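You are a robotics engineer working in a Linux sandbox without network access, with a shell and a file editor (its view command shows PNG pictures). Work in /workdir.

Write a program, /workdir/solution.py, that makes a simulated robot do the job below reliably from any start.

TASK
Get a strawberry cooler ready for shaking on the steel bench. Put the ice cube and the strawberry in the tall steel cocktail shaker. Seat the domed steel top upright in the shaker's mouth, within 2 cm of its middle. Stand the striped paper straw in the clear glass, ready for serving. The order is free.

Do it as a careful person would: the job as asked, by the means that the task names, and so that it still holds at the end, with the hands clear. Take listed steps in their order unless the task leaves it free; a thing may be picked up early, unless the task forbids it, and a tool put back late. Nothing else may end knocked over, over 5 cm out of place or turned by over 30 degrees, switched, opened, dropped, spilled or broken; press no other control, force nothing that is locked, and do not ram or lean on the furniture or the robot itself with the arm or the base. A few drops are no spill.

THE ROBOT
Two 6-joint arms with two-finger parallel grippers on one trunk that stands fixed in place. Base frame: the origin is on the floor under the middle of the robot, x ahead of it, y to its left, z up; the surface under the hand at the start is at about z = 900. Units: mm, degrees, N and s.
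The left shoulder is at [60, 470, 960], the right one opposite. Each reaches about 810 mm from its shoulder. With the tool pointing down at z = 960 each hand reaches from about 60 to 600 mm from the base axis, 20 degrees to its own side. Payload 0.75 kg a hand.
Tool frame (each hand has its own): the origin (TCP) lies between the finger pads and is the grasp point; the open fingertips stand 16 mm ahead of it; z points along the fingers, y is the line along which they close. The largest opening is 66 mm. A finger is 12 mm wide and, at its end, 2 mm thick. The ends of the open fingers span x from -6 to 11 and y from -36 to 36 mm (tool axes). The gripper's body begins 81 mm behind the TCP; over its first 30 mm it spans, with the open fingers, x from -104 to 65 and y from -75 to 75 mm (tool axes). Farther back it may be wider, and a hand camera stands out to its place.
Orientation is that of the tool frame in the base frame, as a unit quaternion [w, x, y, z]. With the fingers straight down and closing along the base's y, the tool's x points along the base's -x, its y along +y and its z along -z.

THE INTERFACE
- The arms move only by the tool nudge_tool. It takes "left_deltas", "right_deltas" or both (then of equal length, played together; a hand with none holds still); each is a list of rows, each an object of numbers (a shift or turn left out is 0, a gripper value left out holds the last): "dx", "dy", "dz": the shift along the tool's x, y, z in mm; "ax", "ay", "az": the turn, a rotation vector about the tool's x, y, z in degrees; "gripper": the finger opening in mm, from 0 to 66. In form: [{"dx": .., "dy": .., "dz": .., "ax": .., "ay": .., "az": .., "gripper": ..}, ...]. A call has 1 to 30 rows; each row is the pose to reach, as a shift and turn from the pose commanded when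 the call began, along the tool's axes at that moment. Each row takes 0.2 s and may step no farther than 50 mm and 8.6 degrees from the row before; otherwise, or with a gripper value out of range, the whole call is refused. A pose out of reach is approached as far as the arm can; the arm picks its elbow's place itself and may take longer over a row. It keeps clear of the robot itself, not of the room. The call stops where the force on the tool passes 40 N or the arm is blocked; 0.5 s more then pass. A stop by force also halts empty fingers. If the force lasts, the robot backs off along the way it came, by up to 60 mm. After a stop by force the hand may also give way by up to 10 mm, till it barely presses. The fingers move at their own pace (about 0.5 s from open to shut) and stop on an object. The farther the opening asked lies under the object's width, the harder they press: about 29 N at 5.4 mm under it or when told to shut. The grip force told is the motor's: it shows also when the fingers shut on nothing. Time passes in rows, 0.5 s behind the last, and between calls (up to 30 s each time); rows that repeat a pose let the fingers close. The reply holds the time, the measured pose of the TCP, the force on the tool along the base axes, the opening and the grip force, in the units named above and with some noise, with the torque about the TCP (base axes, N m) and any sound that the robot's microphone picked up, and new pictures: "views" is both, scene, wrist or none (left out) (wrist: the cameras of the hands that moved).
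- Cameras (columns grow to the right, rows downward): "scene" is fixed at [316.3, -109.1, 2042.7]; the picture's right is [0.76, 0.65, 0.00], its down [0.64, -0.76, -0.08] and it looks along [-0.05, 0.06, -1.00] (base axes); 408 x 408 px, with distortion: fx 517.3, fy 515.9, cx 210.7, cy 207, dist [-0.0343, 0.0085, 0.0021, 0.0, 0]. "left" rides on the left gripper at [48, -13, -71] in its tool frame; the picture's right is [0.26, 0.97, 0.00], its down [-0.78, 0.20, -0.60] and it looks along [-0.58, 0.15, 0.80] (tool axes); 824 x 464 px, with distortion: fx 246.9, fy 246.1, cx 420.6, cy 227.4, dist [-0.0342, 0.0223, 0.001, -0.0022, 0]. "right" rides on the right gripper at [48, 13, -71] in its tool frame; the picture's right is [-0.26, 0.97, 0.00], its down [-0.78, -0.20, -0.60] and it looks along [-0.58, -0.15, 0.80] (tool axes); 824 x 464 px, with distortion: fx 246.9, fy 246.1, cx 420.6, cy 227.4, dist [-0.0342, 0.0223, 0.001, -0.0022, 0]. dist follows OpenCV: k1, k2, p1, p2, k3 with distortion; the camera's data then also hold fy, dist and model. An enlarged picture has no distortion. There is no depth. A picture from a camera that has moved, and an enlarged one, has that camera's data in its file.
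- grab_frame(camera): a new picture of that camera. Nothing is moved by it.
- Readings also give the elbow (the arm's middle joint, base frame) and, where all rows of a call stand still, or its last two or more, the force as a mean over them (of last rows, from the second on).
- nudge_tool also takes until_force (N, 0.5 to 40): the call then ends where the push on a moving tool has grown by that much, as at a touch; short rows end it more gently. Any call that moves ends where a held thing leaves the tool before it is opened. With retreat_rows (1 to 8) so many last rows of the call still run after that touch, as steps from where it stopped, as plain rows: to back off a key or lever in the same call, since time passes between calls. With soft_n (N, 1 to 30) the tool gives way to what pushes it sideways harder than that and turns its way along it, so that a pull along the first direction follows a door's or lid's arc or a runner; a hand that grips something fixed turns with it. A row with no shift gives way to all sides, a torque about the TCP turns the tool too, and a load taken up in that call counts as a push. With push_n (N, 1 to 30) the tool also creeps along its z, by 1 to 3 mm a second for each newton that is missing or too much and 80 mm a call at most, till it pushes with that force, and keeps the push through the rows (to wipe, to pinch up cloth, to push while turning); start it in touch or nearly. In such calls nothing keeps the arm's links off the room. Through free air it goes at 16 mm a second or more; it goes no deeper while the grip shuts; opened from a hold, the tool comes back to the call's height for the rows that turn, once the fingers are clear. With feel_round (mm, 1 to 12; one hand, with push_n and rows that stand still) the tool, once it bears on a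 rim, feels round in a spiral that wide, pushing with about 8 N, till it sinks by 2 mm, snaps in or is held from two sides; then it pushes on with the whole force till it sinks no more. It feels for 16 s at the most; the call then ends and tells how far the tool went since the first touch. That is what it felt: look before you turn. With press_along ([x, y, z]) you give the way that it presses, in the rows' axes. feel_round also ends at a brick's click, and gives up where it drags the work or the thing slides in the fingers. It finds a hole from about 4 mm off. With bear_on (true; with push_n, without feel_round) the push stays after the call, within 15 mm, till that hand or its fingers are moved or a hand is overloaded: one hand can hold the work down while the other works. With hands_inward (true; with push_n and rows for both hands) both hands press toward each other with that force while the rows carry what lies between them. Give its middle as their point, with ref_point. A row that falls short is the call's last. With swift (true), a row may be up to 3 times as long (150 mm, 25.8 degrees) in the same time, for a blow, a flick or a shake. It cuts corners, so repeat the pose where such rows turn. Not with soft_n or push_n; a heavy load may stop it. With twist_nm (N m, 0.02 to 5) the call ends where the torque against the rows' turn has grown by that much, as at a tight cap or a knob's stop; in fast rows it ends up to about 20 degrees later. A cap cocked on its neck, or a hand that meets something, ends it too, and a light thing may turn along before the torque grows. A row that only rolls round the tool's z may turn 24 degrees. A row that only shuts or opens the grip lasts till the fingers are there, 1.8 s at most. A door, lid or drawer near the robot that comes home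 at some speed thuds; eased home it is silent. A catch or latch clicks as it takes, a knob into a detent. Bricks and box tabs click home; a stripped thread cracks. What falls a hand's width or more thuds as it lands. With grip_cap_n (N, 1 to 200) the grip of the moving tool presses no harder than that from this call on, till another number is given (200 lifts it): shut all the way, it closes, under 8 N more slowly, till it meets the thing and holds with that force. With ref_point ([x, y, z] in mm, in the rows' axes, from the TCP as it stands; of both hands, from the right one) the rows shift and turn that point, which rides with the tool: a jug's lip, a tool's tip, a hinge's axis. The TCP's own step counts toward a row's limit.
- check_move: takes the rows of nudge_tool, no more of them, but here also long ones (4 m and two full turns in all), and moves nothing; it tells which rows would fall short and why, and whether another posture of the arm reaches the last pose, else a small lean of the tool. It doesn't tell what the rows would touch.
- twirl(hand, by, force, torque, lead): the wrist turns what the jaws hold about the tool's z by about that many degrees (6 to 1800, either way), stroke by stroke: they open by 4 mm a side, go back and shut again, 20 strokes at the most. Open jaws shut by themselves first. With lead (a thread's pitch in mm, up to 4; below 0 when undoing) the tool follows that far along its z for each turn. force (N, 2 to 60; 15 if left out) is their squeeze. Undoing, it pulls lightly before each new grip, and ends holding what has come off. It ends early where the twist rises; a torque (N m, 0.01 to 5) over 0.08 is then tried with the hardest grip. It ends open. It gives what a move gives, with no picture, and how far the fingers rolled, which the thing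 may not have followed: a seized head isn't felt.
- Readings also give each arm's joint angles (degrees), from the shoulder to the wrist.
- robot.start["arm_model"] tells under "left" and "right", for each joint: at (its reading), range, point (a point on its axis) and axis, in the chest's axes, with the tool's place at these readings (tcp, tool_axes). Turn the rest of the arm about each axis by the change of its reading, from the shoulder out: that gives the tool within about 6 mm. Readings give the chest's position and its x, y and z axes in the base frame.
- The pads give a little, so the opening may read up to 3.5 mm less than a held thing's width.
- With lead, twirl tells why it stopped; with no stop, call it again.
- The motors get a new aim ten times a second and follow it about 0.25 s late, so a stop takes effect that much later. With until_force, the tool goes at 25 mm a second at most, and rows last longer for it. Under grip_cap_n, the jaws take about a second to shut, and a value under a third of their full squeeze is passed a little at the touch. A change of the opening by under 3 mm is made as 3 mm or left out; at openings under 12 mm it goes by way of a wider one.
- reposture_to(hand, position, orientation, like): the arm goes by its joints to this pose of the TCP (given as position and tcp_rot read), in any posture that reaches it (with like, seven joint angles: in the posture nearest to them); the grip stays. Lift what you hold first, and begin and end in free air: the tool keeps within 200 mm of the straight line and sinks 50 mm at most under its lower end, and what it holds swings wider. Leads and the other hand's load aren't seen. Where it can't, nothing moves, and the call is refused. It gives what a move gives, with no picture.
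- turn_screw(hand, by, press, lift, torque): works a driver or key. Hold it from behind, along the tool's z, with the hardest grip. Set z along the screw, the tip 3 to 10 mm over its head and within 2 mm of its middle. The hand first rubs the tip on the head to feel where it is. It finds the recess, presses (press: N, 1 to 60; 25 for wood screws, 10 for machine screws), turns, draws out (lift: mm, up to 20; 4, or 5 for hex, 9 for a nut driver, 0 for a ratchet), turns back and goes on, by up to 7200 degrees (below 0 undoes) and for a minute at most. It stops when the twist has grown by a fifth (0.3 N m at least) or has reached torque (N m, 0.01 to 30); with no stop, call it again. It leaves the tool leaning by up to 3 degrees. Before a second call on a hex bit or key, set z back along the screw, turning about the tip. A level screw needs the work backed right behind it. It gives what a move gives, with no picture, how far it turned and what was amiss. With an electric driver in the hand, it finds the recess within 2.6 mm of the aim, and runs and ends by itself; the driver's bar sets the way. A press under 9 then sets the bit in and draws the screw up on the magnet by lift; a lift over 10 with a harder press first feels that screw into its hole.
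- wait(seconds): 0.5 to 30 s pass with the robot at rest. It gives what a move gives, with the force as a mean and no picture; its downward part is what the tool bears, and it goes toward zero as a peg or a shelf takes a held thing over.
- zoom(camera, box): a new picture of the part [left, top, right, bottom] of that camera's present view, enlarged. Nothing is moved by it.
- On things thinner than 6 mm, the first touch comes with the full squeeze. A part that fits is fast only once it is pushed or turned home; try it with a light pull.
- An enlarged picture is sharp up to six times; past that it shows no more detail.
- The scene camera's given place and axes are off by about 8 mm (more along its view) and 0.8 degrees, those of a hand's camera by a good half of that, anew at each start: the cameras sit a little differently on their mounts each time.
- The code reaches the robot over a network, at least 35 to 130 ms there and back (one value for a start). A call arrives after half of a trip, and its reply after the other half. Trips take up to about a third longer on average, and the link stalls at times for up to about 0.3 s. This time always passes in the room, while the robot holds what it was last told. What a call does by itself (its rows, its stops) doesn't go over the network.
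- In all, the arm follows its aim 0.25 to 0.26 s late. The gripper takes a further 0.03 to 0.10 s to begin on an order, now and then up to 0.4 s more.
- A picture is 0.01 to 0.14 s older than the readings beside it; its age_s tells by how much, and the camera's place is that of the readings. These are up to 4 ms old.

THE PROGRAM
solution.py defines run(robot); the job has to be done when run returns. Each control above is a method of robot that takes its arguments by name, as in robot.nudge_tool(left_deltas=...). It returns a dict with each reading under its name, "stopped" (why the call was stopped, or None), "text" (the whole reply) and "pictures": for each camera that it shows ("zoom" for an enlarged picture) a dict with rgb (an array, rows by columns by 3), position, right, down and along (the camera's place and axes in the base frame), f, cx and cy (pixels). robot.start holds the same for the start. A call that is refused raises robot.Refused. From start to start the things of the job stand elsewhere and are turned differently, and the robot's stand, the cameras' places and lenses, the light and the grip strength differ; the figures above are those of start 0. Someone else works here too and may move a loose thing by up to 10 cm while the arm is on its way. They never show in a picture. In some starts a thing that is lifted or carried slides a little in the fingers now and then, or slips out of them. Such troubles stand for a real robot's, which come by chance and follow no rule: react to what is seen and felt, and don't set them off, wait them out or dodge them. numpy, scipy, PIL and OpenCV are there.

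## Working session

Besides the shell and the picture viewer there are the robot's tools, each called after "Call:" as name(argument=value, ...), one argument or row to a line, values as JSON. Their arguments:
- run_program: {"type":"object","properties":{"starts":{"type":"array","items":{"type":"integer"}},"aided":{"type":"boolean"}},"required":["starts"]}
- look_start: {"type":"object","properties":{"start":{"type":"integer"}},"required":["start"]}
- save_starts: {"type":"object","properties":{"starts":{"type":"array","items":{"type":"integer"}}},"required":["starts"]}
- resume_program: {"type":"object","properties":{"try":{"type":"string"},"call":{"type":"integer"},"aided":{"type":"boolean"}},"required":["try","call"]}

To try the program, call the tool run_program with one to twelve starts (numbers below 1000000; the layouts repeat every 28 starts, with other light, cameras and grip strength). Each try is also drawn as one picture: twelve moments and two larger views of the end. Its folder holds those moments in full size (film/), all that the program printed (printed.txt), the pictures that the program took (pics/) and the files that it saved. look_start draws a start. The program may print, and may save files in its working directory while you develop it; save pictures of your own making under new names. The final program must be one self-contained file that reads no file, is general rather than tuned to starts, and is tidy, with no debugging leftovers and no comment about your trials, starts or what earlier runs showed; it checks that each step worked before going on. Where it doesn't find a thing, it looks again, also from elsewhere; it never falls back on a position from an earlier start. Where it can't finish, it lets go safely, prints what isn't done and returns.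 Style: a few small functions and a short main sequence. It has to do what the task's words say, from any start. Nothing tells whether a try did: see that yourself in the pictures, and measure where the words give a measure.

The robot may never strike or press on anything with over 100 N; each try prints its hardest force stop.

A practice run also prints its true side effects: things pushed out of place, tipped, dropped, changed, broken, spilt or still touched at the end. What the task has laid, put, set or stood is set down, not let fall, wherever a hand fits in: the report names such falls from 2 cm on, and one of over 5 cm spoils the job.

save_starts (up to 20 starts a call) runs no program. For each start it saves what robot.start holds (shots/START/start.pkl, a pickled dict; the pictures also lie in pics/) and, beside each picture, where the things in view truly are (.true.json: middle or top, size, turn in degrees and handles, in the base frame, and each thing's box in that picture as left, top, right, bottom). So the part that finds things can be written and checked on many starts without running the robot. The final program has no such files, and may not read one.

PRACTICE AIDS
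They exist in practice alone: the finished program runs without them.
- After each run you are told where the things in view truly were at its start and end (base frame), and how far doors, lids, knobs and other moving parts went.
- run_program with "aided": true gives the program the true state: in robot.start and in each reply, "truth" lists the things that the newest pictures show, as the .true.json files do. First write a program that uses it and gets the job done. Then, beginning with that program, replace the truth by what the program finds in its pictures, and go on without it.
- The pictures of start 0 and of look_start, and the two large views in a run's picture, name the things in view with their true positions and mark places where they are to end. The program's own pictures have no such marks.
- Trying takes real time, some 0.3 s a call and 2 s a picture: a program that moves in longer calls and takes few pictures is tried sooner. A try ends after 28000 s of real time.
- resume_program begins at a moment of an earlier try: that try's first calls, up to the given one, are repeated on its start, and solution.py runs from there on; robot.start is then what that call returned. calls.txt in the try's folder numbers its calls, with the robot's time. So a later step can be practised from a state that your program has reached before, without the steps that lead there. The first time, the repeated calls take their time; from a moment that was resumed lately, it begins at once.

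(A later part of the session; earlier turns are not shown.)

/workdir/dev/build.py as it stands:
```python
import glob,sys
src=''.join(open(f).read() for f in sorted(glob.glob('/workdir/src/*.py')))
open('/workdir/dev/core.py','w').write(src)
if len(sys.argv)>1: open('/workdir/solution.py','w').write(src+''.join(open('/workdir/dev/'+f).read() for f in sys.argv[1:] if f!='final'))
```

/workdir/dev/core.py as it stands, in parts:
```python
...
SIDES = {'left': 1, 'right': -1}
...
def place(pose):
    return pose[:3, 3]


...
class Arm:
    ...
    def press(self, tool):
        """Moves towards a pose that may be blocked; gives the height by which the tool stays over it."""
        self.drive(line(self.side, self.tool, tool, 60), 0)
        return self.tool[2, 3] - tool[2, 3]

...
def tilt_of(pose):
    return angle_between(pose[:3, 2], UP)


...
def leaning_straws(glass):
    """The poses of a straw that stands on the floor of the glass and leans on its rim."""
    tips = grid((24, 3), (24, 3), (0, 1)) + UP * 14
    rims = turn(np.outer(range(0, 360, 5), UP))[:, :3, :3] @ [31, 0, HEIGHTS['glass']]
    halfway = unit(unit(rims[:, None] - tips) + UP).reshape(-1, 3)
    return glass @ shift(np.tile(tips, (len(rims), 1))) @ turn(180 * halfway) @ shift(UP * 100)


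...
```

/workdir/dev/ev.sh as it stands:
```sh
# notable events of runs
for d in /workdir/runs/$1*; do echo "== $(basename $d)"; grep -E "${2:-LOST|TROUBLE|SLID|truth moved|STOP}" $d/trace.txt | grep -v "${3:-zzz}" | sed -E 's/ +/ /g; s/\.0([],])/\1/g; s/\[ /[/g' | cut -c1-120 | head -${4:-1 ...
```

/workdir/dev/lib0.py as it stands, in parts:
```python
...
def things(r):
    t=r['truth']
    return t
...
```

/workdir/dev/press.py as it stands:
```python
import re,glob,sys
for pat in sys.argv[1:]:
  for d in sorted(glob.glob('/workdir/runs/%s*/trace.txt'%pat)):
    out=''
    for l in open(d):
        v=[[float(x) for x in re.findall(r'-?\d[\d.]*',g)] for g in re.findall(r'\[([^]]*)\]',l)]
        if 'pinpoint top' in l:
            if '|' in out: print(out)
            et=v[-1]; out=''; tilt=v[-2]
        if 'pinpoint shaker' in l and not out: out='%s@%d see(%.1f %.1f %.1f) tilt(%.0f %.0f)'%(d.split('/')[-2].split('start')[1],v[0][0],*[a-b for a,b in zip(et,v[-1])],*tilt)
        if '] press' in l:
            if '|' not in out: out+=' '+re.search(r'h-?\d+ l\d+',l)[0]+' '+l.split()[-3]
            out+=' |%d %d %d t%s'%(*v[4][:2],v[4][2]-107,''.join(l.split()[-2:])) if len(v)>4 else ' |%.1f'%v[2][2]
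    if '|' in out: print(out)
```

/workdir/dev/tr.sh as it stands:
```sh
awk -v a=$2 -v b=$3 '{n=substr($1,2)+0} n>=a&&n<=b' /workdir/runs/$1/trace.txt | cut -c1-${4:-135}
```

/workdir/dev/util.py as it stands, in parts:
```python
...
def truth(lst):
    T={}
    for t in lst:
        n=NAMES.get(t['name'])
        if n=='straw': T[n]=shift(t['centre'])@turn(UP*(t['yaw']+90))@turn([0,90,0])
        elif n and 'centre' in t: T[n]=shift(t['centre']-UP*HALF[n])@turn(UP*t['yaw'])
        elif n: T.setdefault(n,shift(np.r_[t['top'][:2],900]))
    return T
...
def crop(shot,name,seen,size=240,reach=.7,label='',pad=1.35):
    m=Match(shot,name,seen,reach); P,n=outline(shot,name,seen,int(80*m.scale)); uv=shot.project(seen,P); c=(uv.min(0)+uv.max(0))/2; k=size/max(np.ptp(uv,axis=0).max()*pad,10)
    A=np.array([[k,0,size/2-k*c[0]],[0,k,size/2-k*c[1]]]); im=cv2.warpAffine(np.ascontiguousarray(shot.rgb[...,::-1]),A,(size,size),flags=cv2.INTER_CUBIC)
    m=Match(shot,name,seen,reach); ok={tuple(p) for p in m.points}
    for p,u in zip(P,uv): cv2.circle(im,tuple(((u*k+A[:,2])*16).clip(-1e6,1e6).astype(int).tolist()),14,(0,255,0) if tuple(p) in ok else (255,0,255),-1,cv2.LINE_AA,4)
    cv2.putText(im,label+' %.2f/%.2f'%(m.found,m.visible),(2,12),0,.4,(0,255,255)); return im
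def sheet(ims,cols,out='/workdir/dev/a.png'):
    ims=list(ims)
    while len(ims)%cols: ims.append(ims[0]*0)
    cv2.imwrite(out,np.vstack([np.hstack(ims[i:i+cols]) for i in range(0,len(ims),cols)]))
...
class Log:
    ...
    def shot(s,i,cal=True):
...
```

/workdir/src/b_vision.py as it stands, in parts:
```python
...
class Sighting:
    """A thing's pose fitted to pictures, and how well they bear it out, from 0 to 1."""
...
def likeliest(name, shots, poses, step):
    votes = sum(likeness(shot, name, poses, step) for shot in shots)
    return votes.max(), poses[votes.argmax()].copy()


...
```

Call:
run_program(
  starts=[8,12,49,51,56,58,60,65],
  aided=true,
)

```text
start 8: the program ran to its end; ended at 584 s after 270 calls; force stops 0; side effects: none; picture: runs/041_start8/film.png
truly, at the start (base frame, mm): ice cube middle [434.0, -204.0, 912.0], turned 176.0 degrees; cocktail shaker middle [518.0, -133.0, 971.0], turned -13.0 degrees; hulled strawberry middle [423.0, -135.0, 916.0], turned 30.0 degrees; shaker top middle [465.0, -365.0, 946.0], turned 158.0 degrees; paper straw middle [414.0, 17.0, 904.0], turned -95.0 degrees; water glass top [477.0, 95.0, 912.0], turned 172.0 degrees; probe thermometer middle [560.0, 402.0, 909.0], turned -95.0 degrees; mini oven temperature dial middle [632.0, -548.0, 1093.0], turned to 0.0 degrees (shut 0.0, open 270.0); mini oven timer dial middle [632.0, -548.0, 994.0], turned to 0.0 degrees (shut 0.0, open 270.0); mini oven door middle [664.0, -330.0, 1044.0], turned to -0.0 degrees (shut 0.0, open 88.0); microwave door middle [666.0, 310.0, 1051.0], turned to 0.0 degrees (shut 0.0, open 100.0)
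truly, at the end (base frame, mm): cocktail shaker middle [518.0, -132.0, 971.0], turned -14.0 degrees; shaker top middle [519.0, -132.0, 1078.0], turned -155.0 degrees; paper straw middle [459.0, 119.0, 999.0], turned 20.0 degrees; water glass top [477.0, 95.0, 912.0], turned 172.0 degrees; probe thermometer middle [560.0, 402.0, 909.0], turned -95.0 degrees; mini oven temperature dial middle [632.0, -548.0, 1093.0], turned to 0.0 degrees (shut 0.0, open 270.0); mini oven door middle [664.0, -330.0, 1044.0], turned to -0.0 degrees (shut 0.0, open 88.0); microwave door middle [666.0, 310.0, 1051.0], turned to 0.0 degrees (shut 0.0, open 100.0); water glass middle [477.0, 95.0, 949.0], turned 172.0 degrees; mini oven timer dial middle [632.0, -548.0, 994.0], turned to 0.0 degrees (shut 0.0, open 270.0)
truly, parts that move: mini oven temperature dial turns from 0 (shut) to 270 (open) degrees: 0 at the start, 0 to 0 on the way, 0 at the end; mini oven timer dial turns from 0 (shut) to 270 (open) degrees: 0 at the start, 0 to 0 on the way, 0 at the end; mini oven door turns from 0 (shut) to 88 (open) degrees: -0 at the start, -0 to -0 on the way, -0 at the end; microwave door turns from 0 (shut) to 100 (open) degrees: 0 at the start, 0 to 0 on the way, 0 at the end; microwave time dial turns from 0 (shut) to 330 (open) degrees: 0 at the start, 0 to 0 on the way, 0 at the end; microwave start button slides from 0 (shut) to 2 (open) mm: -0 at the start, -0 to -0 on the way, -0 at the end; microwave stop button slides from 0 (shut) to 2 (open) mm: -0 at the start, -0 to -0 on the way, -0 at the end; microwave turntable turns from 0 (shut) to 90 (open) degrees: 0 at the start, 0 to 0 on the way, 0 at the end
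trouble: the ice is not firmly in the fingers
trouble: the right arm stopped in row 5 (right hand): the held thing left the tool; the commanded pose is now the measured one

start 12: the program ran to its end; ended at 394 s after 206 calls; force stops 0; side effects: none; picture: runs/041_start12/film.png
truly, at the start (base frame, mm): ice cube middle [289.0, -159.0, 912.0], turned -119.0 degrees; cocktail shaker middle [361.0, -56.0, 971.0], turned -98.0 degrees; hulled strawberry middle [286.0, -58.0, 916.0], turned 7.0 degrees; shaker top middle [335.0, -336.0, 946.0], turned 80.0 degrees; paper straw middle [289.0, 21.0, 904.0], turned -89.0 degrees; water glass top [366.0, 150.0, 912.0], turned 175.0 degrees; probe thermometer middle [398.0, 418.0, 909.0], turned -89.0 degrees; mini oven temperature dial middle [558.0, -521.0, 1093.0], turned to 0.0 degrees (shut 0.0, open 270.0); microwave door middle [512.0, 336.0, 1051.0], turned to 0.0 degrees (shut 0.0, open 100.0); mini oven timer dial middle [558.0, -521.0, 994.0], turned to 0.0 degrees (shut 0.0, open 270.0); mini oven door middle [570.0, -301.0, 1044.0], turned to -0.0 degrees (shut 0.0, open 88.0); water glass middle [366.0, 150.0, 949.0], turned 175.0 degrees; soup bowl middle [338.0, 817.0, 926.0], turned -88.0 degrees; microwave time dial middle [490.0, 91.0, 1057.0], turned to 0.0 degrees (shut 0.0, open 330.0)
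truly, at the end (base frame, mm): cocktail shaker middle [363.0, -56.0, 971.0], turned -99.0 degrees; shaker top middle [363.0, -56.0, 1078.0], turned 108.0 degrees; paper straw middle [343.0, 167.0, 1000.0], turned 62.0 degrees; water glass top [366.0, 150.0, 912.0], turned 175.0 degrees; probe thermometer middle [398.0, 418.0, 909.0], turned -89.0 degrees; microwave door middle [512.0, 336.0, 1051.0], turned to 0.0 degrees (shut 0.0, open 100.0); mini oven temperature dial middle [558.0, -521.0, 1093.0], turned to 0.0 degrees (shut 0.0, open 270.0); mini oven door middle [570.0, -301.0, 1044.0], turned to -0.0 degrees (shut 0.0, open 88.0); water glass middle [366.0, 150.0, 949.0], turned 175.0 degrees; mini oven timer dial middle [558.0, -521.0, 994.0], turned to 0.0 degrees (shut 0.0, open 270.0); microwave time dial middle [490.0, 91.0, 1057.0], turned to 0.0 degrees (shut 0.0, open 330.0); microwave stop button middle [499.0, 113.0, 950.0], slid to -0.0 (shut 0.0, open 2.0)
truly, parts that move: mini oven temperature dial turns from 0 (shut) to 270 (open) degrees: 0 at the start, 0 to 0 on the way, 0 at the end; microwave door turns from 0 (shut) to 100 (open) degrees: 0 at the start, 0 to 0 on the way, 0 at the end; mini oven timer dial turns from 0 (shut) to 270 (open) degrees: 0 at the start, 0 to 0 on the way, 0 at the end; mini oven door turns from 0 (shut) to 88 (open) degrees: -0 at the start, -0 to -0 on the way, -0 at the end; microwave time dial turns from 0 (shut) to 330 (open) degrees: 0 at the start, 0 to 0 on the way, 0 at the end; microwave stop button slides from 0 (shut) to 2 (open) mm: -0 at the start, -0 to -0 on the way, -0 at the end; microwave start button slides from 0 (shut) to 2 (open) mm: -0 at the start, -0 to -0 on the way, -0 at the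 end; microwave turntable turns from 0 (shut) to 90 (open) degrees: 0 at the start, 0 to 0 on the way, 0 at the end

start 49: the program ran to its end; ended at 381 s after 188 calls; force stops 0; side effects: none; picture: runs/041_start49/film.png
truly, at the start (base frame, mm): ice cube middle [421.0, -250.0, 912.0], turned -37.0 degrees; cocktail shaker middle [408.0, -109.0, 971.0], turned -92.0 degrees; hulled strawberry middle [274.0, -202.0, 916.0], turned -175.0 degrees; shaker top middle [370.0, -385.0, 946.0], turned 55.0 degrees; paper straw middle [317.0, 2.0, 904.0], turned -91.0 degrees; water glass top [380.0, 110.0, 912.0], turned 93.0 degrees; probe thermometer middle [442.0, 394.0, 909.0], turned -91.0 degrees; microwave door middle [553.0, 307.0, 1051.0], turned to 0.0 degrees (shut 0.0, open 100.0); mini oven door middle [586.0, -332.0, 1044.0], turned to -0.0 degrees (shut 0.0, open 88.0); mini oven temperature dial middle [566.0, -551.0, 1093.0], turned to 0.0 degrees (shut 0.0, open 270.0); soup bowl middle [396.0, 795.0, 926.0], turned -90.0 degrees; water glass middle [380.0, 110.0, 949.0], turned 93.0 degrees; mini oven timer dial middle [566.0, -551.0, 994.0], turned to 0.0 degrees (shut 0.0, open 270.0)
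truly, at the end (base frame, mm): cocktail shaker middle [409.0, -108.0, 971.0], turned -92.0 degrees; shaker top middle [409.0, -108.0, 1078.0], turned 93.0 degrees; paper straw middle [355.0, 127.0, 999.0], turned 65.0 degrees; water glass top [380.0, 110.0, 912.0], turned 93.0 degrees; probe thermometer middle [442.0, 394.0, 909.0], turned -91.0 degrees; microwave door middle [553.0, 307.0, 1051.0], turned to 0.0 degrees (shut 0.0, open 100.0); mini oven door middle [586.0, -332.0, 1044.0], turned to -0.0 degrees (shut 0.0, open 88.0); mini oven timer dial middle [566.0, -551.0, 994.0], turned to 0.0 degrees (shut 0.0, open 270.0); water glass middle [380.0, 110.0, 949.0], turned 93.0 degrees
truly, parts that move: microwave door turns from 0 (shut) to 100 (open) degrees: 0 at the start, 0 to 0 on the way, 0 at the end; mini oven door turns from 0 (shut) to 88 (open) degrees: -0 at the start, -0 to -0 on the way, -0 at the end; mini oven temperature dial turns from 0 (shut) to 270 (open) degrees: 0 at the start, 0 to 0 on the way, 0 at the end; mini oven timer dial turns from 0 (shut) to 270 (open) degrees: 0 at the start, 0 to 0 on the way, 0 at the end; microwave time dial turns from 0 (shut) to 330 (open) degrees: 0 at the start, 0 to 0 on the way, 0 at the end; microwave start button slides from 0 (shut) to 2 (open) mm: -0 at the start, -0 to -0 on the way, -0 at the end; microwave stop button slides from 0 (shut) to 2 (open) mm: -0 at the start, -0 to -0 on the way, -0 at the end; microwave turntable turns from 0 (shut) to 90 (open) degrees: 0 at the start, 0 to 0 on the way, 0 at the end

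start 51: the program ran to its end; ended at 778 s after 477 calls; force stops 0; side effects: none; picture: runs/041_start51/film.png
truly, at the start (base frame, mm): ice cube middle [472.0, -241.0, 912.0], turned 97.0 degrees; cocktail shaker middle [581.0, -8.0, 971.0], turned -87.0 degrees; hulled strawberry middle [500.0, 99.0, 916.0], turned -115.0 degrees; shaker top middle [538.0, -152.0, 946.0], turned -96.0 degrees; paper straw middle [475.0, 56.0, 904.0], turned -90.0 degrees; water glass top [617.0, 178.0, 912.0], turned -136.0 degrees; probe thermometer middle [591.0, 450.0, 909.0], turned -90.0 degrees; microwave door middle [704.0, 366.0, 1051.0], turned to -0.0 degrees (shut 0.0, open 100.0); mini oven temperature dial middle [734.0, -492.0, 1093.0], turned to 0.0 degrees (shut 0.0, open 270.0)
truly, at the end (base frame, mm): cocktail shaker middle [580.0, -9.0, 971.0], turned -85.0 degrees; shaker top middle [580.0, -9.0, 1078.0], turned -55.0 degrees; paper straw middle [474.0, 58.0, 904.0], turned -91.0 degrees; water glass top [617.0, 178.0, 912.0], turned -136.0 degrees; probe thermometer middle [591.0, 450.0, 909.0], turned -90.0 degrees
truly, parts that move: microwave door turns from 0 (shut) to 100 (open) degrees: -0 at the start, -0 to -0 on the way, -0 at the end; mini oven temperature dial turns from 0 (shut) to 270 (open) degrees: 0 at the start, 0 to 0 on the way, 0 at the end; mini oven door turns from 0 (shut) to 88 (open) degrees: -0 at the start, -0 to -0 on the way, -0 at the end; microwave time dial turns from 0 (shut) to 330 (open) degrees: 0 at the start, 0 to 0 on the way, 0 at the end; microwave start button slides from 0 (shut) to 2 (open) mm: -0 at the start, -0 to -0 on the way, -0 at the end; mini oven timer dial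 turns from 0 (shut) to 270 (open) degrees: 0 at the start, 0 to 0 on the way, 0 at the end; microwave stop button slides from 0 (shut) to 2 (open) mm: -0 at the start, -0 to -0 on the way, -0 at the end; microwave turntable turns from 0 (shut) to 90 (open) degrees: 0 at the start, 0 to 0 on the way, 0 at the end
trouble: the fingers found no hold on the straw
trouble: the fingers found no hold on the straw
trouble: the fingers found no hold on the straw
trouble: the fingers found no hold on the straw
not done: stand the straw in the glass

start 56: the program ran to its end; ended at 404 s after 211 calls; force stops 0; side effects: none; picture: runs/041_start56/film.png
truly, at the start (base frame, mm): ice cube middle [451.0, -231.0, 912.0], turned -171.0 degrees; cocktail shaker middle [448.0, -79.0, 971.0], turned 126.0 degrees; hulled strawberry middle [287.0, -161.0, 916.0], turned 33.0 degrees; shaker top middle [321.0, -303.0, 946.0], turned 89.0 degrees; paper straw middle [332.0, 4.0, 904.0], turned -93.0 degrees; water glass top [439.0, 130.0, 912.0], turned 150.0 degrees; probe thermometer middle [467.0, 393.0, 909.0], turned -93.0 degrees; mini oven temperature dial middle [566.0, -555.0, 1093.0], turned to 0.0 degrees (shut 0.0, open 270.0); mini oven timer dial middle [566.0, -555.0, 994.0], turned to 0.0 degrees (shut 0.0, open 270.0); mini oven door middle [591.0, -336.0, 1044.0], turned to -0.0 degrees (shut 0.0, open 88.0); microwave door middle [576.0, 303.0, 1051.0], turned to 0.0 degrees (shut 0.0, open 100.0); soup bowl middle [433.0, 795.0, 926.0], turned -92.0 degrees; water glass middle [439.0, 130.0, 949.0], turned 150.0 degrees
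truly, at the end (base frame, mm): cocktail shaker middle [448.0, -78.0, 971.0], turned 126.0 degrees; shaker top middle [447.0, -78.0, 1079.0], turned 96.0 degrees; paper straw middle [429.0, 158.0, 999.0], turned 43.0 degrees; water glass top [439.0, 130.0, 912.0], turned 150.0 degrees; probe thermometer middle [467.0, 393.0, 909.0], turned -93.0 degrees; microwave door middle [576.0, 303.0, 1051.0], turned to 0.0 degrees (shut 0.0, open 100.0); mini oven door middle [591.0, -336.0, 1044.0], turned to -0.0 degrees (shut 0.0, open 88.0); water glass middle [439.0, 130.0, 949.0], turned 150.0 degrees
truly, parts that move: mini oven temperature dial turns from 0 (shut) to 270 (open) degrees: 0 at the start, 0 to 0 on the way, 0 at the end; mini oven timer dial turns from 0 (shut) to 270 (open) degrees: 0 at the start, 0 to 0 on the way, 0 at the end; mini oven door turns from 0 (shut) to 88 (open) degrees: -0 at the start, -0 to -0 on the way, -0 at the end; microwave door turns from 0 (shut) to 100 (open) degrees: 0 at the start, 0 to 0 on the way, 0 at the end; microwave time dial turns from 0 (shut) to 330 (open) degrees: 0 at the start, 0 to 0 on the way, 0 at the end; microwave start button slides from 0 (shut) to 2 (open) mm: -0 at the start, -0 to -0 on the way, -0 at the end; microwave stop button slides from 0 (shut) to 2 (open) mm: -0 at the start, -0 to -0 on the way, -0 at the end; microwave turntable turns from 0 (shut) to 90 (open) degrees: 0 at the start, 0 to 0 on the way, 0 at the end

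start 58: the program ran to its end; ended at 432 s after 215 calls; force stops 0; side effects: none; picture: runs/041_start58/film.png
truly, at the start (base frame, mm): ice cube middle [285.0, -88.0, 912.0], turned 61.0 degrees; cocktail shaker middle [433.0, -48.0, 971.0], turned -111.0 degrees; hulled strawberry middle [294.0, 3.0, 916.0], turned -148.0 degrees; shaker top middle [332.0, -215.0, 946.0], turned -50.0 degrees; paper straw middle [300.0, 43.0, 904.0], turned -87.0 degrees; water glass top [409.0, 125.0, 912.0], turned -78.0 degrees; probe thermometer middle [392.0, 444.0, 909.0], turned -87.0 degrees; microwave door middle [510.0, 366.0, 1051.0], turned to 0.0 degrees (shut 0.0, open 100.0); mini oven temperature dial middle [591.0, -488.0, 1093.0], turned to 0.0 degrees (shut 0.0, open 270.0); mini oven timer dial middle [591.0, -488.0, 994.0], turned to 0.0 degrees (shut 0.0, open 270.0); mini oven door middle [594.0, -268.0, 1044.0], turned to -0.0 degrees (shut 0.0, open 88.0); microwave time dial middle [498.0, 120.0, 1057.0], turned to 0.0 degrees (shut 0.0, open 330.0); water glass middle [409.0, 125.0, 949.0], turned -78.0 degrees; microwave stop button middle [506.0, 143.0, 950.0], slid to -0.0 (shut 0.0, open 2.0); soup bowl middle [315.0, 840.0, 926.0], turned -86.0 degrees
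truly, at the end (base frame, mm): cocktail shaker middle [434.0, -48.0, 971.0], turned -111.0 degrees; shaker top middle [434.0, -48.0, 1078.0], turned -68.0 degrees; paper straw middle [397.0, 151.0, 1000.0], turned 40.0 degrees; water glass top [409.0, 125.0, 912.0], turned -78.0 degrees; probe thermometer middle [392.0, 444.0, 909.0], turned -87.0 degrees; microwave door middle [510.0, 366.0, 1051.0], turned to 0.0 degrees (shut 0.0, open 100.0); mini oven temperature dial middle [591.0, -488.0, 1093.0], turned to 0.0 degrees (shut 0.0, open 270.0); microwave time dial middle [498.0, 120.0, 1057.0], turned to 0.0 degrees (shut 0.0, open 330.0); water glass middle [409.0, 125.0, 949.0], turned -78.0 degrees; mini oven door middle [594.0, -268.0, 1044.0], turned to -0.0 degrees (shut 0.0, open 88.0); mini oven timer dial middle [591.0, -488.0, 994.0], turned to 0.0 degrees (shut 0.0, open 270.0); microwave stop button middle [506.0, 143.0, 950.0], slid to -0.0 (shut 0.0, open 2.0); microwave start button middle [508.0, 99.0, 950.0], slid to -0.0 (shut 0.0, open 2.0)
truly, parts that move: microwave door turns from 0 (shut) to 100 (open) degrees: 0 at the start, 0 to 0 on the way, 0 at the end; mini oven temperature dial turns from 0 (shut) to 270 (open) degrees: 0 at the start, 0 to 0 on the way, 0 at the end; mini oven timer dial turns from 0 (shut) to 270 (open) degrees: 0 at the start, 0 to 0 on the way, 0 at the end; mini oven door turns from 0 (shut) to 88 (open) degrees: -0 at the start, -0 to -0 on the way, -0 at the end; microwave time dial turns from 0 (shut) to 330 (open) degrees: 0 at the start, 0 to 0 on the way, 0 at the end; microwave stop button slides from 0 (shut) to 2 (open) mm: -0 at the start, -0 to -0 on the way, -0 at the end; microwave start button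 slides from 0 (shut) to 2 (open) mm: -0 at the start, -0 to -0 on the way, -0 at the end; microwave turntable turns from 0 (shut) to 90 (open) degrees: 0 at the start, 0 to 0 on the way, 0 at the end

start 60: the program ran to its end; ended at 401 s after 207 calls; force stops 0; side effects: none; picture: runs/041_start60/film.png
truly, at the start (base frame, mm): ice cube middle [348.0, -112.0, 912.0], turned 109.0 degrees; cocktail shaker middle [483.0, -66.0, 971.0], turned 77.0 degrees; hulled strawberry middle [397.0, -72.0, 916.0], turned -136.0 degrees; shaker top middle [416.0, -236.0, 946.0], turned 81.0 degrees; paper straw middle [348.0, 45.0, 904.0], turned -85.0 degrees; water glass top [425.0, 178.0, 912.0], turned -56.0 degrees; probe thermometer middle [430.0, 448.0, 909.0], turned -85.0 degrees; microwave door middle [550.0, 373.0, 1051.0], turned to 0.0 degrees (shut 0.0, open 100.0); mini oven temperature dial middle [652.0, -479.0, 1093.0], turned to 0.0 degrees (shut 0.0, open 270.0); water glass middle [425.0, 178.0, 949.0], turned -56.0 degrees; mini oven timer dial middle [652.0, -479.0, 994.0], turned to 0.0 degrees (shut 0.0, open 270.0); mini oven door middle [649.0, -258.0, 1044.0], turned to -0.0 degrees (shut 0.0, open 88.0); microwave time dial middle [544.0, 127.0, 1057.0], turned to 0.0 degrees (shut 0.0, open 330.0); soup bowl middle [344.0, 842.0, 926.0], turned -84.0 degrees
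truly, at the end (base frame, mm): cocktail shaker middle [484.0, -64.0, 971.0], turned 75.0 degrees; shaker top middle [484.0, -64.0, 1078.0], turned 58.0 degrees; paper straw middle [395.0, 184.0, 999.0], turned 62.0 degrees; water glass top [425.0, 178.0, 912.0], turned -56.0 degrees; probe thermometer middle [430.0, 448.0, 909.0], turned -85.0 degrees; microwave door middle [550.0, 373.0, 1051.0], turned to 0.0 degrees (shut 0.0, open 100.0); water glass middle [425.0, 178.0, 949.0], turned -56.0 degrees; mini oven temperature dial middle [652.0, -479.0, 1093.0], turned to 0.0 degrees (shut 0.0, open 270.0); microwave time dial middle [544.0, 127.0, 1057.0], turned to 0.0 degrees (shut 0.0, open 330.0); mini oven door middle [649.0, -258.0, 1044.0], turned to -0.0 degrees (shut 0.0, open 88.0); mini oven timer dial middle [652.0, -479.0, 994.0], turned to 0.0 degrees (shut 0.0, open 270.0); microwave stop button middle [551.0, 150.0, 950.0], slid to -0.0 (shut 0.0, open 2.0)
truly, parts that move: microwave door turns from 0 (shut) to 100 (open) degrees: 0 at the start, 0 to 0 on the way, 0 at the end; mini oven temperature dial turns from 0 (shut) to 270 (open) degrees: 0 at the start, 0 to 0 on the way, 0 at the end; mini oven timer dial turns from 0 (shut) to 270 (open) degrees: 0 at the start, 0 to 0 on the way, 0 at the end; mini oven door turns from 0 (shut) to 88 (open) degrees: -0 at the start, -0 to -0 on the way, -0 at the end; microwave time dial turns from 0 (shut) to 330 (open) degrees: 0 at the start, 0 to 0 on the way, 0 at the end; microwave start button slides from 0 (shut) to 2 (open) mm: -0 at the start, -0 to -0 on the way, -0 at the end; microwave stop button slides from 0 (shut) to 2 (open) mm: -0 at the start, -0 to -0 on the way, -0 at the end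; microwave turntable turns from 0 (shut) to 90 (open) degrees: 0 at the start, 0 to 0 on the way, 0 at the end

start 65: the program ran to its end; ended at 424 s after 214 calls; force stops 0; side effects: none; picture: runs/041_start65/film.png
truly, at the start (base frame, mm): ice cube middle [308.0, -213.0, 912.0], turned 41.0 degrees; cocktail shaker middle [489.0, -112.0, 971.0], turned -148.0 degrees; hulled strawberry middle [408.0, -205.0, 916.0], turned 19.0 degrees; shaker top middle [398.0, -318.0, 946.0], turned -143.0 degrees; paper straw middle [368.0, 2.0, 904.0], turned -96.0 degrees; water glass top [502.0, 143.0, 912.0], turned 13.0 degrees; mini oven temperature dial middle [573.0, -569.0, 1093.0], turned to 0.0 degrees (shut 0.0, open 270.0); probe thermometer middle [522.0, 383.0, 909.0], turned -96.0 degrees; mini oven timer dial middle [573.0, -569.0, 994.0], turned to 0.0 degrees (shut 0.0, open 270.0); mini oven door middle [610.0, -351.0, 1044.0], turned to -0.0 degrees (shut 0.0, open 88.0); microwave door middle [626.0, 288.0, 1051.0], turned to 0.0 degrees (shut 0.0, open 100.0); water glass middle [502.0, 143.0, 949.0], turned 13.0 degrees; soup bowl middle [508.0, 786.0, 926.0], turned -95.0 degrees
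truly, at the end (base frame, mm): cocktail shaker middle [490.0, -112.0, 971.0], turned -147.0 degrees; shaker top middle [490.0, -112.0, 1078.0], turned -105.0 degrees; paper straw middle [474.0, 151.0, 1000.0], turned 73.0 degrees; water glass top [502.0, 143.0, 912.0], turned 13.0 degrees; probe thermometer middle [522.0, 383.0, 909.0], turned -96.0 degrees; mini oven temperature dial middle [573.0, -569.0, 1093.0], turned to 0.0 degrees (shut 0.0, open 270.0); mini oven door middle [610.0, -351.0, 1044.0], turned to -0.0 degrees (shut 0.0, open 88.0); mini oven timer dial middle [573.0, -569.0, 994.0], turned to 0.0 degrees (shut 0.0, open 270.0); microwave door middle [626.0, 288.0, 1051.0], turned to 0.0 degrees (shut 0.0, open 100.0); water glass middle [502.0, 143.0, 949.0], turned 13.0 degrees
truly, parts that move: mini oven temperature dial turns from 0 (shut) to 270 (open) degrees: 0 at the start, 0 to 0 on the way, 0 at the end; mini oven timer dial turns from 0 (shut) to 270 (open) degrees: 0 at the start, 0 to 0 on the way, 0 at the end; mini oven door turns from 0 (shut) to 88 (open) degrees: -0 at the start, -0 to -0 on the way, -0 at the end; microwave door turns from 0 (shut) to 100 (open) degrees: 0 at the start, 0 to 0 on the way, 0 at the end; microwave time dial turns from 0 (shut) to 330 (open) degrees: 0 at the start, 0 to 0 on the way, 0 at the end; microwave start button slides from 0 (shut) to 2 (open) mm: -0 at the start, -0 to -0 on the way, -0 at the end; microwave stop button slides from 0 (shut) to 2 (open) mm: -0 at the start, -0 to -0 on the way, -0 at the end; microwave turntable turns from 0 (shut) to 90 (open) degrees: 0 at the start, 0 to 0 on the way, 0 at the end
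```

```bash
cd /workdir && cat > dev/rep.sh <<'E'
sh dev/ev.sh $1 "LOST|TROUBLE|SLID|truth moved|STOP|end;" "moved \(ice\|strawberry\).*\] [1-9]" ${2:-9}; python3 dev/press.py $1 | sed -E 's/ tilt\([^)]*\)//' | awk -F'|' '{print $1 "|" $2 "|" $4 "|" $NF, NF-1}'
E
sh dev/rep.sh 041
```

```text
== 041_start12
[206 394s] end; real 805.51 cpu 86.01 MB 329
== 041_start49
[188 381s] end; real 766.52 cpu 87.06 MB 328
== 041_start51
[247 455s] TROUBLE the fingers found no hold on the straw
[315 548s] TROUBLE the fingers found no hold on the straw
[401 670s] TROUBLE the fingers found no hold on the straw
[476 773s] TROUBLE the fingers found no hold on the straw
[477 778s] end; real 1236.39 cpu 86.85 MB 328
== 041_start56
[211 404s] end; real 798.04 cpu 83.76 MB 328
== 041_start58
[42 139s] truth moved ice [285, -88, 912] [329, -126, 912] 0
[43 139s] LOST ice [18] score 0.06 vis 1.00 err [-44.6 40.4 0.7]
[44 144s] truth moved ice [330, -127, 912] [341, -137, 912] 0
[215 432s] end; real 858.78 cpu 90.13 MB 328
== 041_start60
[207 401s] end; real 803.22 cpu 86.71 MB 329
== 041_start65
[202 398s] sight_straw LOST [62, 64, 66]
[214 424s] end; real 843.02 cpu 86.98 MB 330
== 041_start8
[49 142s] TROUBLE the ice is not firmly in the fingers
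[74 186s] SLID ice [0.6 3. -6.2] in tool [1.6 1.9 6.4] tilt 7 grip 23.50 8.30
[130 279s] truth moved top [465, -365, 946] [465, -363, 948] 0
[131 281s] SLID top [-0.5 2.9 -10.5] in tool [6.3 2.5 8.5] tilt 0 grip 45.40 33.10
[132 283s] STOP stopped in row 5 (right hand): the held thing left the tool; the commanded pose is now the measured one
[132 283s] TROUBLE the right arm stopped in row 5 (right hand): the held thing left the tool; the commanded pose is now 
[149 362s] truth moved top [463, -359, 946] [553, -332, 946] 0
[150 362s] LOST top [50] score -0.04 vis 0.57 err [-90.7 -25.7 0.3]
[169 422s] SLID top [1.1 -0.5 0.8] in tool [-1.4 -0.3 0.3] tilt 0 grip 44.30 33.00
12@124 see(-1.5 2.0 0.7) h50 l33 y2 |0 -1 13 t10 |0 0 8 t10 |0 1 0 t00 7
49@119 see(-0.7 2.1 1.9) h49 l35 y5 |0 -2 10 t00 |1 0 5 t01 |1 0 0 t00 7
51@126 see(0.4 0.1 0.5) h30 l73 y12 |0 -1 11 t10 |1 -2 10 t10 |1 -1 9 t21 5
51@150 see(0.6 -0.7 1.6) h50 l72 y5 |-1 1 12 t00 |0 0 6 t00 |0 0 1 t10 7
56@128 see(0.1 -0.1 0.7) h48 l39 y21 |-1 0 13 t10 |-1 0 9 t10 |-1 1 2 t11 6
58@135 see(0.7 -0.8 0.9) h49 l44 y17 |0 1 12 t10 |0 0 9 t10 |0 1 1 t11 7
60@125 see(0.6 -1.9 -0.7) h38 l49 y9 |-1 3 13 t20 |-1 3 8 t22 |1 2 1 t11 7
65@130 see(0.6 0.7 0.2) h39 l45 y16 |-1 0 12 t10 |0 0 9 t10 |1 1 1 t11 7
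 h-4 l30 y17 |-53 -232 -132 t00||-53 -232 -132 t00 1
8@192 see(-0.8 -1.3 1.0) h41 l42 y12 |0 1 10 t10 |0 -1 5 t10 |0 -1 1 t10 7
```

```bash
cd /workdir && sh dev/tr.sh 041_start51 176 192 | sed -E 's/ +/ /g' | grep -v grip; sh dev/tr.sh 041_start51 186 315 | grep grip | awk '{printf "%.1f>%s/%s ", $5,$7+0,$8+0}'; echo; sh dev/tr.sh 041_start8 42 54 | sed -E 's/ +/ /g'; sh dev/tr.sh 041_start58 39 45 | sed -E 's/ +/ /g'; sh dev/tr.sh 041_start8 128 137 | sed -E 's/ +/ /g'
```

```text
[176 359s] travel right [ 250. -400. 1170.] h15 l10 off [-3.7 1.2 0.1] cost 20.41
[177 362s] travel left [ 353. 57. 1041.] h-0 l15 off [1. 1.1 0.9] cost 10.47
[179 365s] move left [ 353. 57. 1041.] h-0 l15 off [-0.4 -1.4 0.7] [-11.0, 20.7, -11.0]
[180 365s] confirm straw [57] score 0.70 vis 1.00 err [ 0.3 -0.5 0.2]
[181 367s] move left [372. 57. 969.] h-0 l15 off [-1.5 -0.1 4. ] [1.5, -4.7, 6.5]
[182 367s] confirm straw [58] score 0.75 vis 1.00 err [-0.2 -0.4 -0. ]
[183 368s] move left [382. 57. 930.] h-0 l15 off [0.7 1.2 1.2] [2.0, -4.8, 6.3]
[184 368s] confirm straw [59] score 0.71 vis 1.00 err [-0.1 -0.8 -0. ]
[185 370s] move left [386. 57. 916.] h-0 l15 off [0.5 1.1 0.3] [2.0, -4.7, 6.9]
[186 370s] confirm straw [60] score 0.68 vis 1.00 err [-0.2 -0.8 -0.1]
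18.2>17.1/0 10.5>9.9/0 18.9>18.9/0 11.9>12/0.2 18.5>18/0.2 11.0>11.7/0 18.3>17.7/0 10.7>14.7/0 16.6>16.8/0.1 10.5>9.6/0.1 17.4>17.7/0.1 10.7>10.8/0.1 17.6>17.7/0.1 10.7>10.8/0.1 17.8>17.7/0 10.7>10.8/0 18.1>17.7/0 10.7>10.8/0.1 18.3>18.6/0.1 11.6>11.7/0 18.1>17.7/0 10.7>10.8/0 18.3>18.6/0 11.6>11.7/0 18.1>17.7/0.1 10.7>10.8/0.1 18.3>18.6/0 11.6>11.7/0 18.1>17.7/0.1 10.7>10.8/0.1 18.3>18.6/0 11.6>12.6/0.1 17.6>17.7/0.1 10.7>10.8/0.1 17.8>17.7/0.2 10.7>10.8/0.1 18.1>18/0.1 11.0>10.8/0 18.3>18/0 11.0>10.8/0.1 18.5>18.9/0.1 11.9>12/0 18.1>18/0 11.0>10.8/0.1 18.4>18/0.1 11.0>10.8/0 18.6>18.9/0 11.9>12.9/0 17.8>18/0 11.0>12/0 30.0>30/0.1 18.2>16.8/0.1 10.5>9.9/0.1 18.9>18.9/0.1 11.9>11.7/0 18.6>18.9/0.1 11.9>11.7/0.1 18.4>18.9/0 11.9>11.7/0.1 18.2>17.7/0 10.7>9.9/0 18.9>18.9/0.2 11.9>12/0 18.5>18.9/0 11.9>12.9/0 17.7>18/0.1 11.0>12/0 17.3>16.8/0.2 10.5>9.9/0.1 18.0>17.7/0.1 10.7>10.8/0 18.2>17.7/0.1 10.7>10.8/0.1 18.4>18.9/0.1 11.9>11.7/0.1 18.2>17.7/0.1 10.7>10.8/0.1 18.4>18.9/0.1 11.9>11.7/0.1 18.2>17.7/0.1 10.7>10.8/0.1 18.4>18.9/0.1 11.9>11.7/0.1 18.2>17.7/0 10.7>10.8/0.1 18.4>18.9/0 11.9>11.7/0 18.2>17.7/0.1 10.7>10.8/0 18.4>18.9/0.1 11.9>11.7/0 18.2>17.7/0.2 10.7>10.8/0.2 18.4>18.9/0 11.9>11.7/0.1 18.2>17.7/0.1 10.7>10.8/0.1 18.4>18.9/0 11.9>11.7/0.1 18.2>17.7/0.1 10.7>10.8/0.1 
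[42 134s] move right [ 402. -204. 970.] h-4 l30 off [ 0.6 -0.9 2.8] [0.5, 2.7, 7.3]
[43 134s] confirm ice [18] score 1.03 vis 1.00 err [-0.9 0.6 1.9]
[44 136s] move right [ 422. -205. 936.] h-4 l30 off [ 0.5 -1.6 1.4] [-3.0, -0.5, 4.7]
[45 136s] confirm ice [19] score 1.05 vis 1.00 err [-1.2 1. 2.1]
[46 138s] move right [ 429. -205. 923.] h-4 l30 off [-0.1 -0.1 -1.2] [-1.8, 0.1, 4.3]
[47 138s] confirm ice [20] score 1.05 vis 1.00 err [-1.1 0.8 2. ]
[48 140s] grip right 0 -> 23.40 9.80
[49 142s] move right [ 430. -206. 933.] h-4 l30 off [ 0.7 -0.6 -1.9] [-0.5, -0.5, -9.5]
[49 142s] TROUBLE the ice is not firmly in the fingers
[51 146s] travel right [ 430. -206. 961.] h-4 l30 off [-1. 0.3 -2.1] cost 10.67
[52 147s] press [ 430. -206. 921.] h-4 l30 off [ 0.8 -0.3 1.8] [2.4, 3.7, 6.7] true [ -53. -232. -25.] tilts y17 0 0
[53 150s] grip right 43.40 -> 43.40 0.10
[54 151s] move right [ 400. -204. 974.] h-3 l30 off [ 1.9 -1.4 -0.1] [0.2, -1.4, -9.3]
[39 135s] grip right 42 -> 42.00 0.10
[40 137s] move right [ 277. -100. 1050.] h62 l10 off [-1.1 0.5 -1.9] [9.7, 13.9, 4.7]
[41 137s] confirm ice [17] score 0.82 vis 1.00 err [ 0.5 -0. 0.6]
[42 139s] truth moved ice [285.0, -88.0, 912.0] [329.0, -126.0, 912.0] 0
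[42 139s] move right [283. -88. 976.] h62 l10 off [-1.4 0.4 2.2] [0.5, 3.0, 6.4]
[43 139s] LOST ice [18] score 0.06 vis 1.00 err [-44.6 40.4 0.7]
[44 144s] truth moved ice [330.0, -127.0, 912.0] [341.0, -137.0, 912.0] 0
[44 144s] travel right [ 301. -177. 1190.] h-10 l0 off [-0.5 2. -1.3] cost 61.17
[128 278s] move right [ 459. -367. 980.] h38 l45 off [-0.6 -0.1 -1. ] [-11.6, -0.3, -2.1]
[129 278s] confirm top [44] score 0.66 vis 0.51 err [-1. -0.4 -0. ]
[130 279s] truth moved top [465.0, -365.0, 946.0] [465.0, -363.0, 948.0] 0
[130 279s] grip right 0 -> 45.40 33.60
[131 281s] SLID top [ -0.5 2.9 -10.5] in tool [6.3 2.5 8.5] tilt 0 grip 45.40 33.10
[131 281s] move right [ 459. -366. 992.] h39 l45 off [-1.3 -0.3 -1.5] [0.7, 0.9, -9.1]
[132 283s] STOP stopped in row 5 (right hand): the held thing left the tool; the commanded pose is now the measured one
[132 283s] TROUBLE the right arm stopped in row 5 (right hand): the held thing left the tool; the commanded pose is now the measured on
[134 287s] grip right 20.00 -> 20.00 0.10
[135 289s] move right [ 425. -393. 1063.] h39 l45 off [ 0.9 -0.4 0.2] [1.8, 2.1, -9.1]
[136 290s] grip right 66 -> 65.90 0.00
[137 295s] travel right [ 356. -225. 1190.] h-10 l0 off [ 0.4 2. -0.3] cost 70.03
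```

```bash
cd /workdir; cat > dev/t.py <<'E'
from util import *
L=Log('041_start8')
for c in L.calls[47:52]: print(c[0],c[2]['right_grip_width'],c[2]['right_finger_force'])
for d in sorted(glob.glob('/workdir/runs/04[01]*')):
    o=[]; on=None
    for k,kw,r in Log(d).calls:
        for h in SIDES:
            g=kw.get(h+'_deltas',[{}])[0].get('gripper')
            if g is not None:
                on=h if g<8.5 else None
                if on: o.append([])
        if on and on+'_finger_force' in r: o[-1].append((r[on+'_finger_force'],r[on+'_grip_width']))
    print(d[-7:],*['%.1f-%.1f@%.1f'%(min(x)[0],max(x)[0],x[-1][1]) for x in o])
L=Log('041_start65'); S=[L.shot(i) for i in (62,64,66)]; print(S[0].truth['straw'])
P=leaning_straws(S[0].things['glass']); g=likeliest('straw',S,P,2.5); s=Sighting('straw',S,g[1],(5,)*6); print(g[0],place(g[1]),s.score,s.visible,place(s.pose),tilt_of(s.pose),place(S[0].things['glass']))
sheet([crop(x,'straw',x.view@s.pose,300) for x in S],3)
E
python3 dev/t.py
```

```text
nudge_tool 23.4 9.8
nudge_tool 23.8 0.1
wait 23.4 10.0
nudge_tool 23.4 9.1
nudge_tool 23.4 9.3
start44 7.7-8.2@23.4 2.8-3.5@28.9 32.5-33.6@44.1 3.1-4.2@7.4
start46 7.4-8.4@23.5 3.4-4.5@28.6 32.4-33.5@45.4 3.5-4.3@7.3
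start47 7.5-8.2@23.5 4.1-4.9@28.3 31.4-33.3@44.5 3.4-4.3@7.3
start48 8.9-9.9@23.5 3.8-4.6@28.8 32.3-33.4@44.8 4.0-5.0@7.2
start52 7.7-8.5@23.4 3.0-4.9@29.0 32.1-33.4@44.1 3.6-4.7@7.3
start53 9.0-10.0@23.5 2.6-3.4@29.0 31.3-33.4@44.6 3.6-4.3@7.4
start55 7.3-8.0@23.4 2.9-3.9@29.0 32.4-33.5@45.1 1.4-2.5@7.7
_start6 9.6-10.9@23.4 2.3-3.1@29.2 19.5-21.4@44.5 2.5-3.2@7.4
start12 7.7-8.5@23.4 3.6-4.7@28.8 32.3-33.6@45.3 4.2-4.7@7.2
start49 7.4-8.8@23.5 2.7-3.9@28.8 26.3-27.3@44.3 2.3-3.5@7.3
start51 9.0-9.6@23.4 3.6-4.6@28.8 31.3-32.6@44.1
start56 8.7-9.7@23.2 2.7-3.6@29.1 19.3-20.6@44.3 1.5-1.5@7.8 1.9-3.0@7.8
start58 7.3-8.8@23.5 3.0-4.2@28.8 32.4-33.9@45.3 3.8-4.7@7.3
start60 7.9-8.5@23.4 3.8-4.7@28.9 32.5-33.5@44.5 3.7-4.6@7.0
start65 7.5-8.7@23.5 2.7-4.2@28.9 27.5-28.3@44.8 3.0-4.1@7.3
_start8 0.1-10.0@23.4 7.8-8.4@23.5 3.3-4.2@28.6 25.3-33.6@0.0 31.7-33.1@44.2 4.0-5.0@7.4
{'name': 'paper straw', 'centre': [474.0, 151.0, 1000.0], 'size': [8.0, 8.0, 200.0], 'yaw': 73.0, 'tilt': 31, 'foot_top_z': [912.0, 1087.0]}
1.7426536 [467.  143.2 998.5] 0.3268184519238447 2.9885057471264367 [467.1 145.6 997.8] 31.021947618419805 [499.  140.6 898.5]
```

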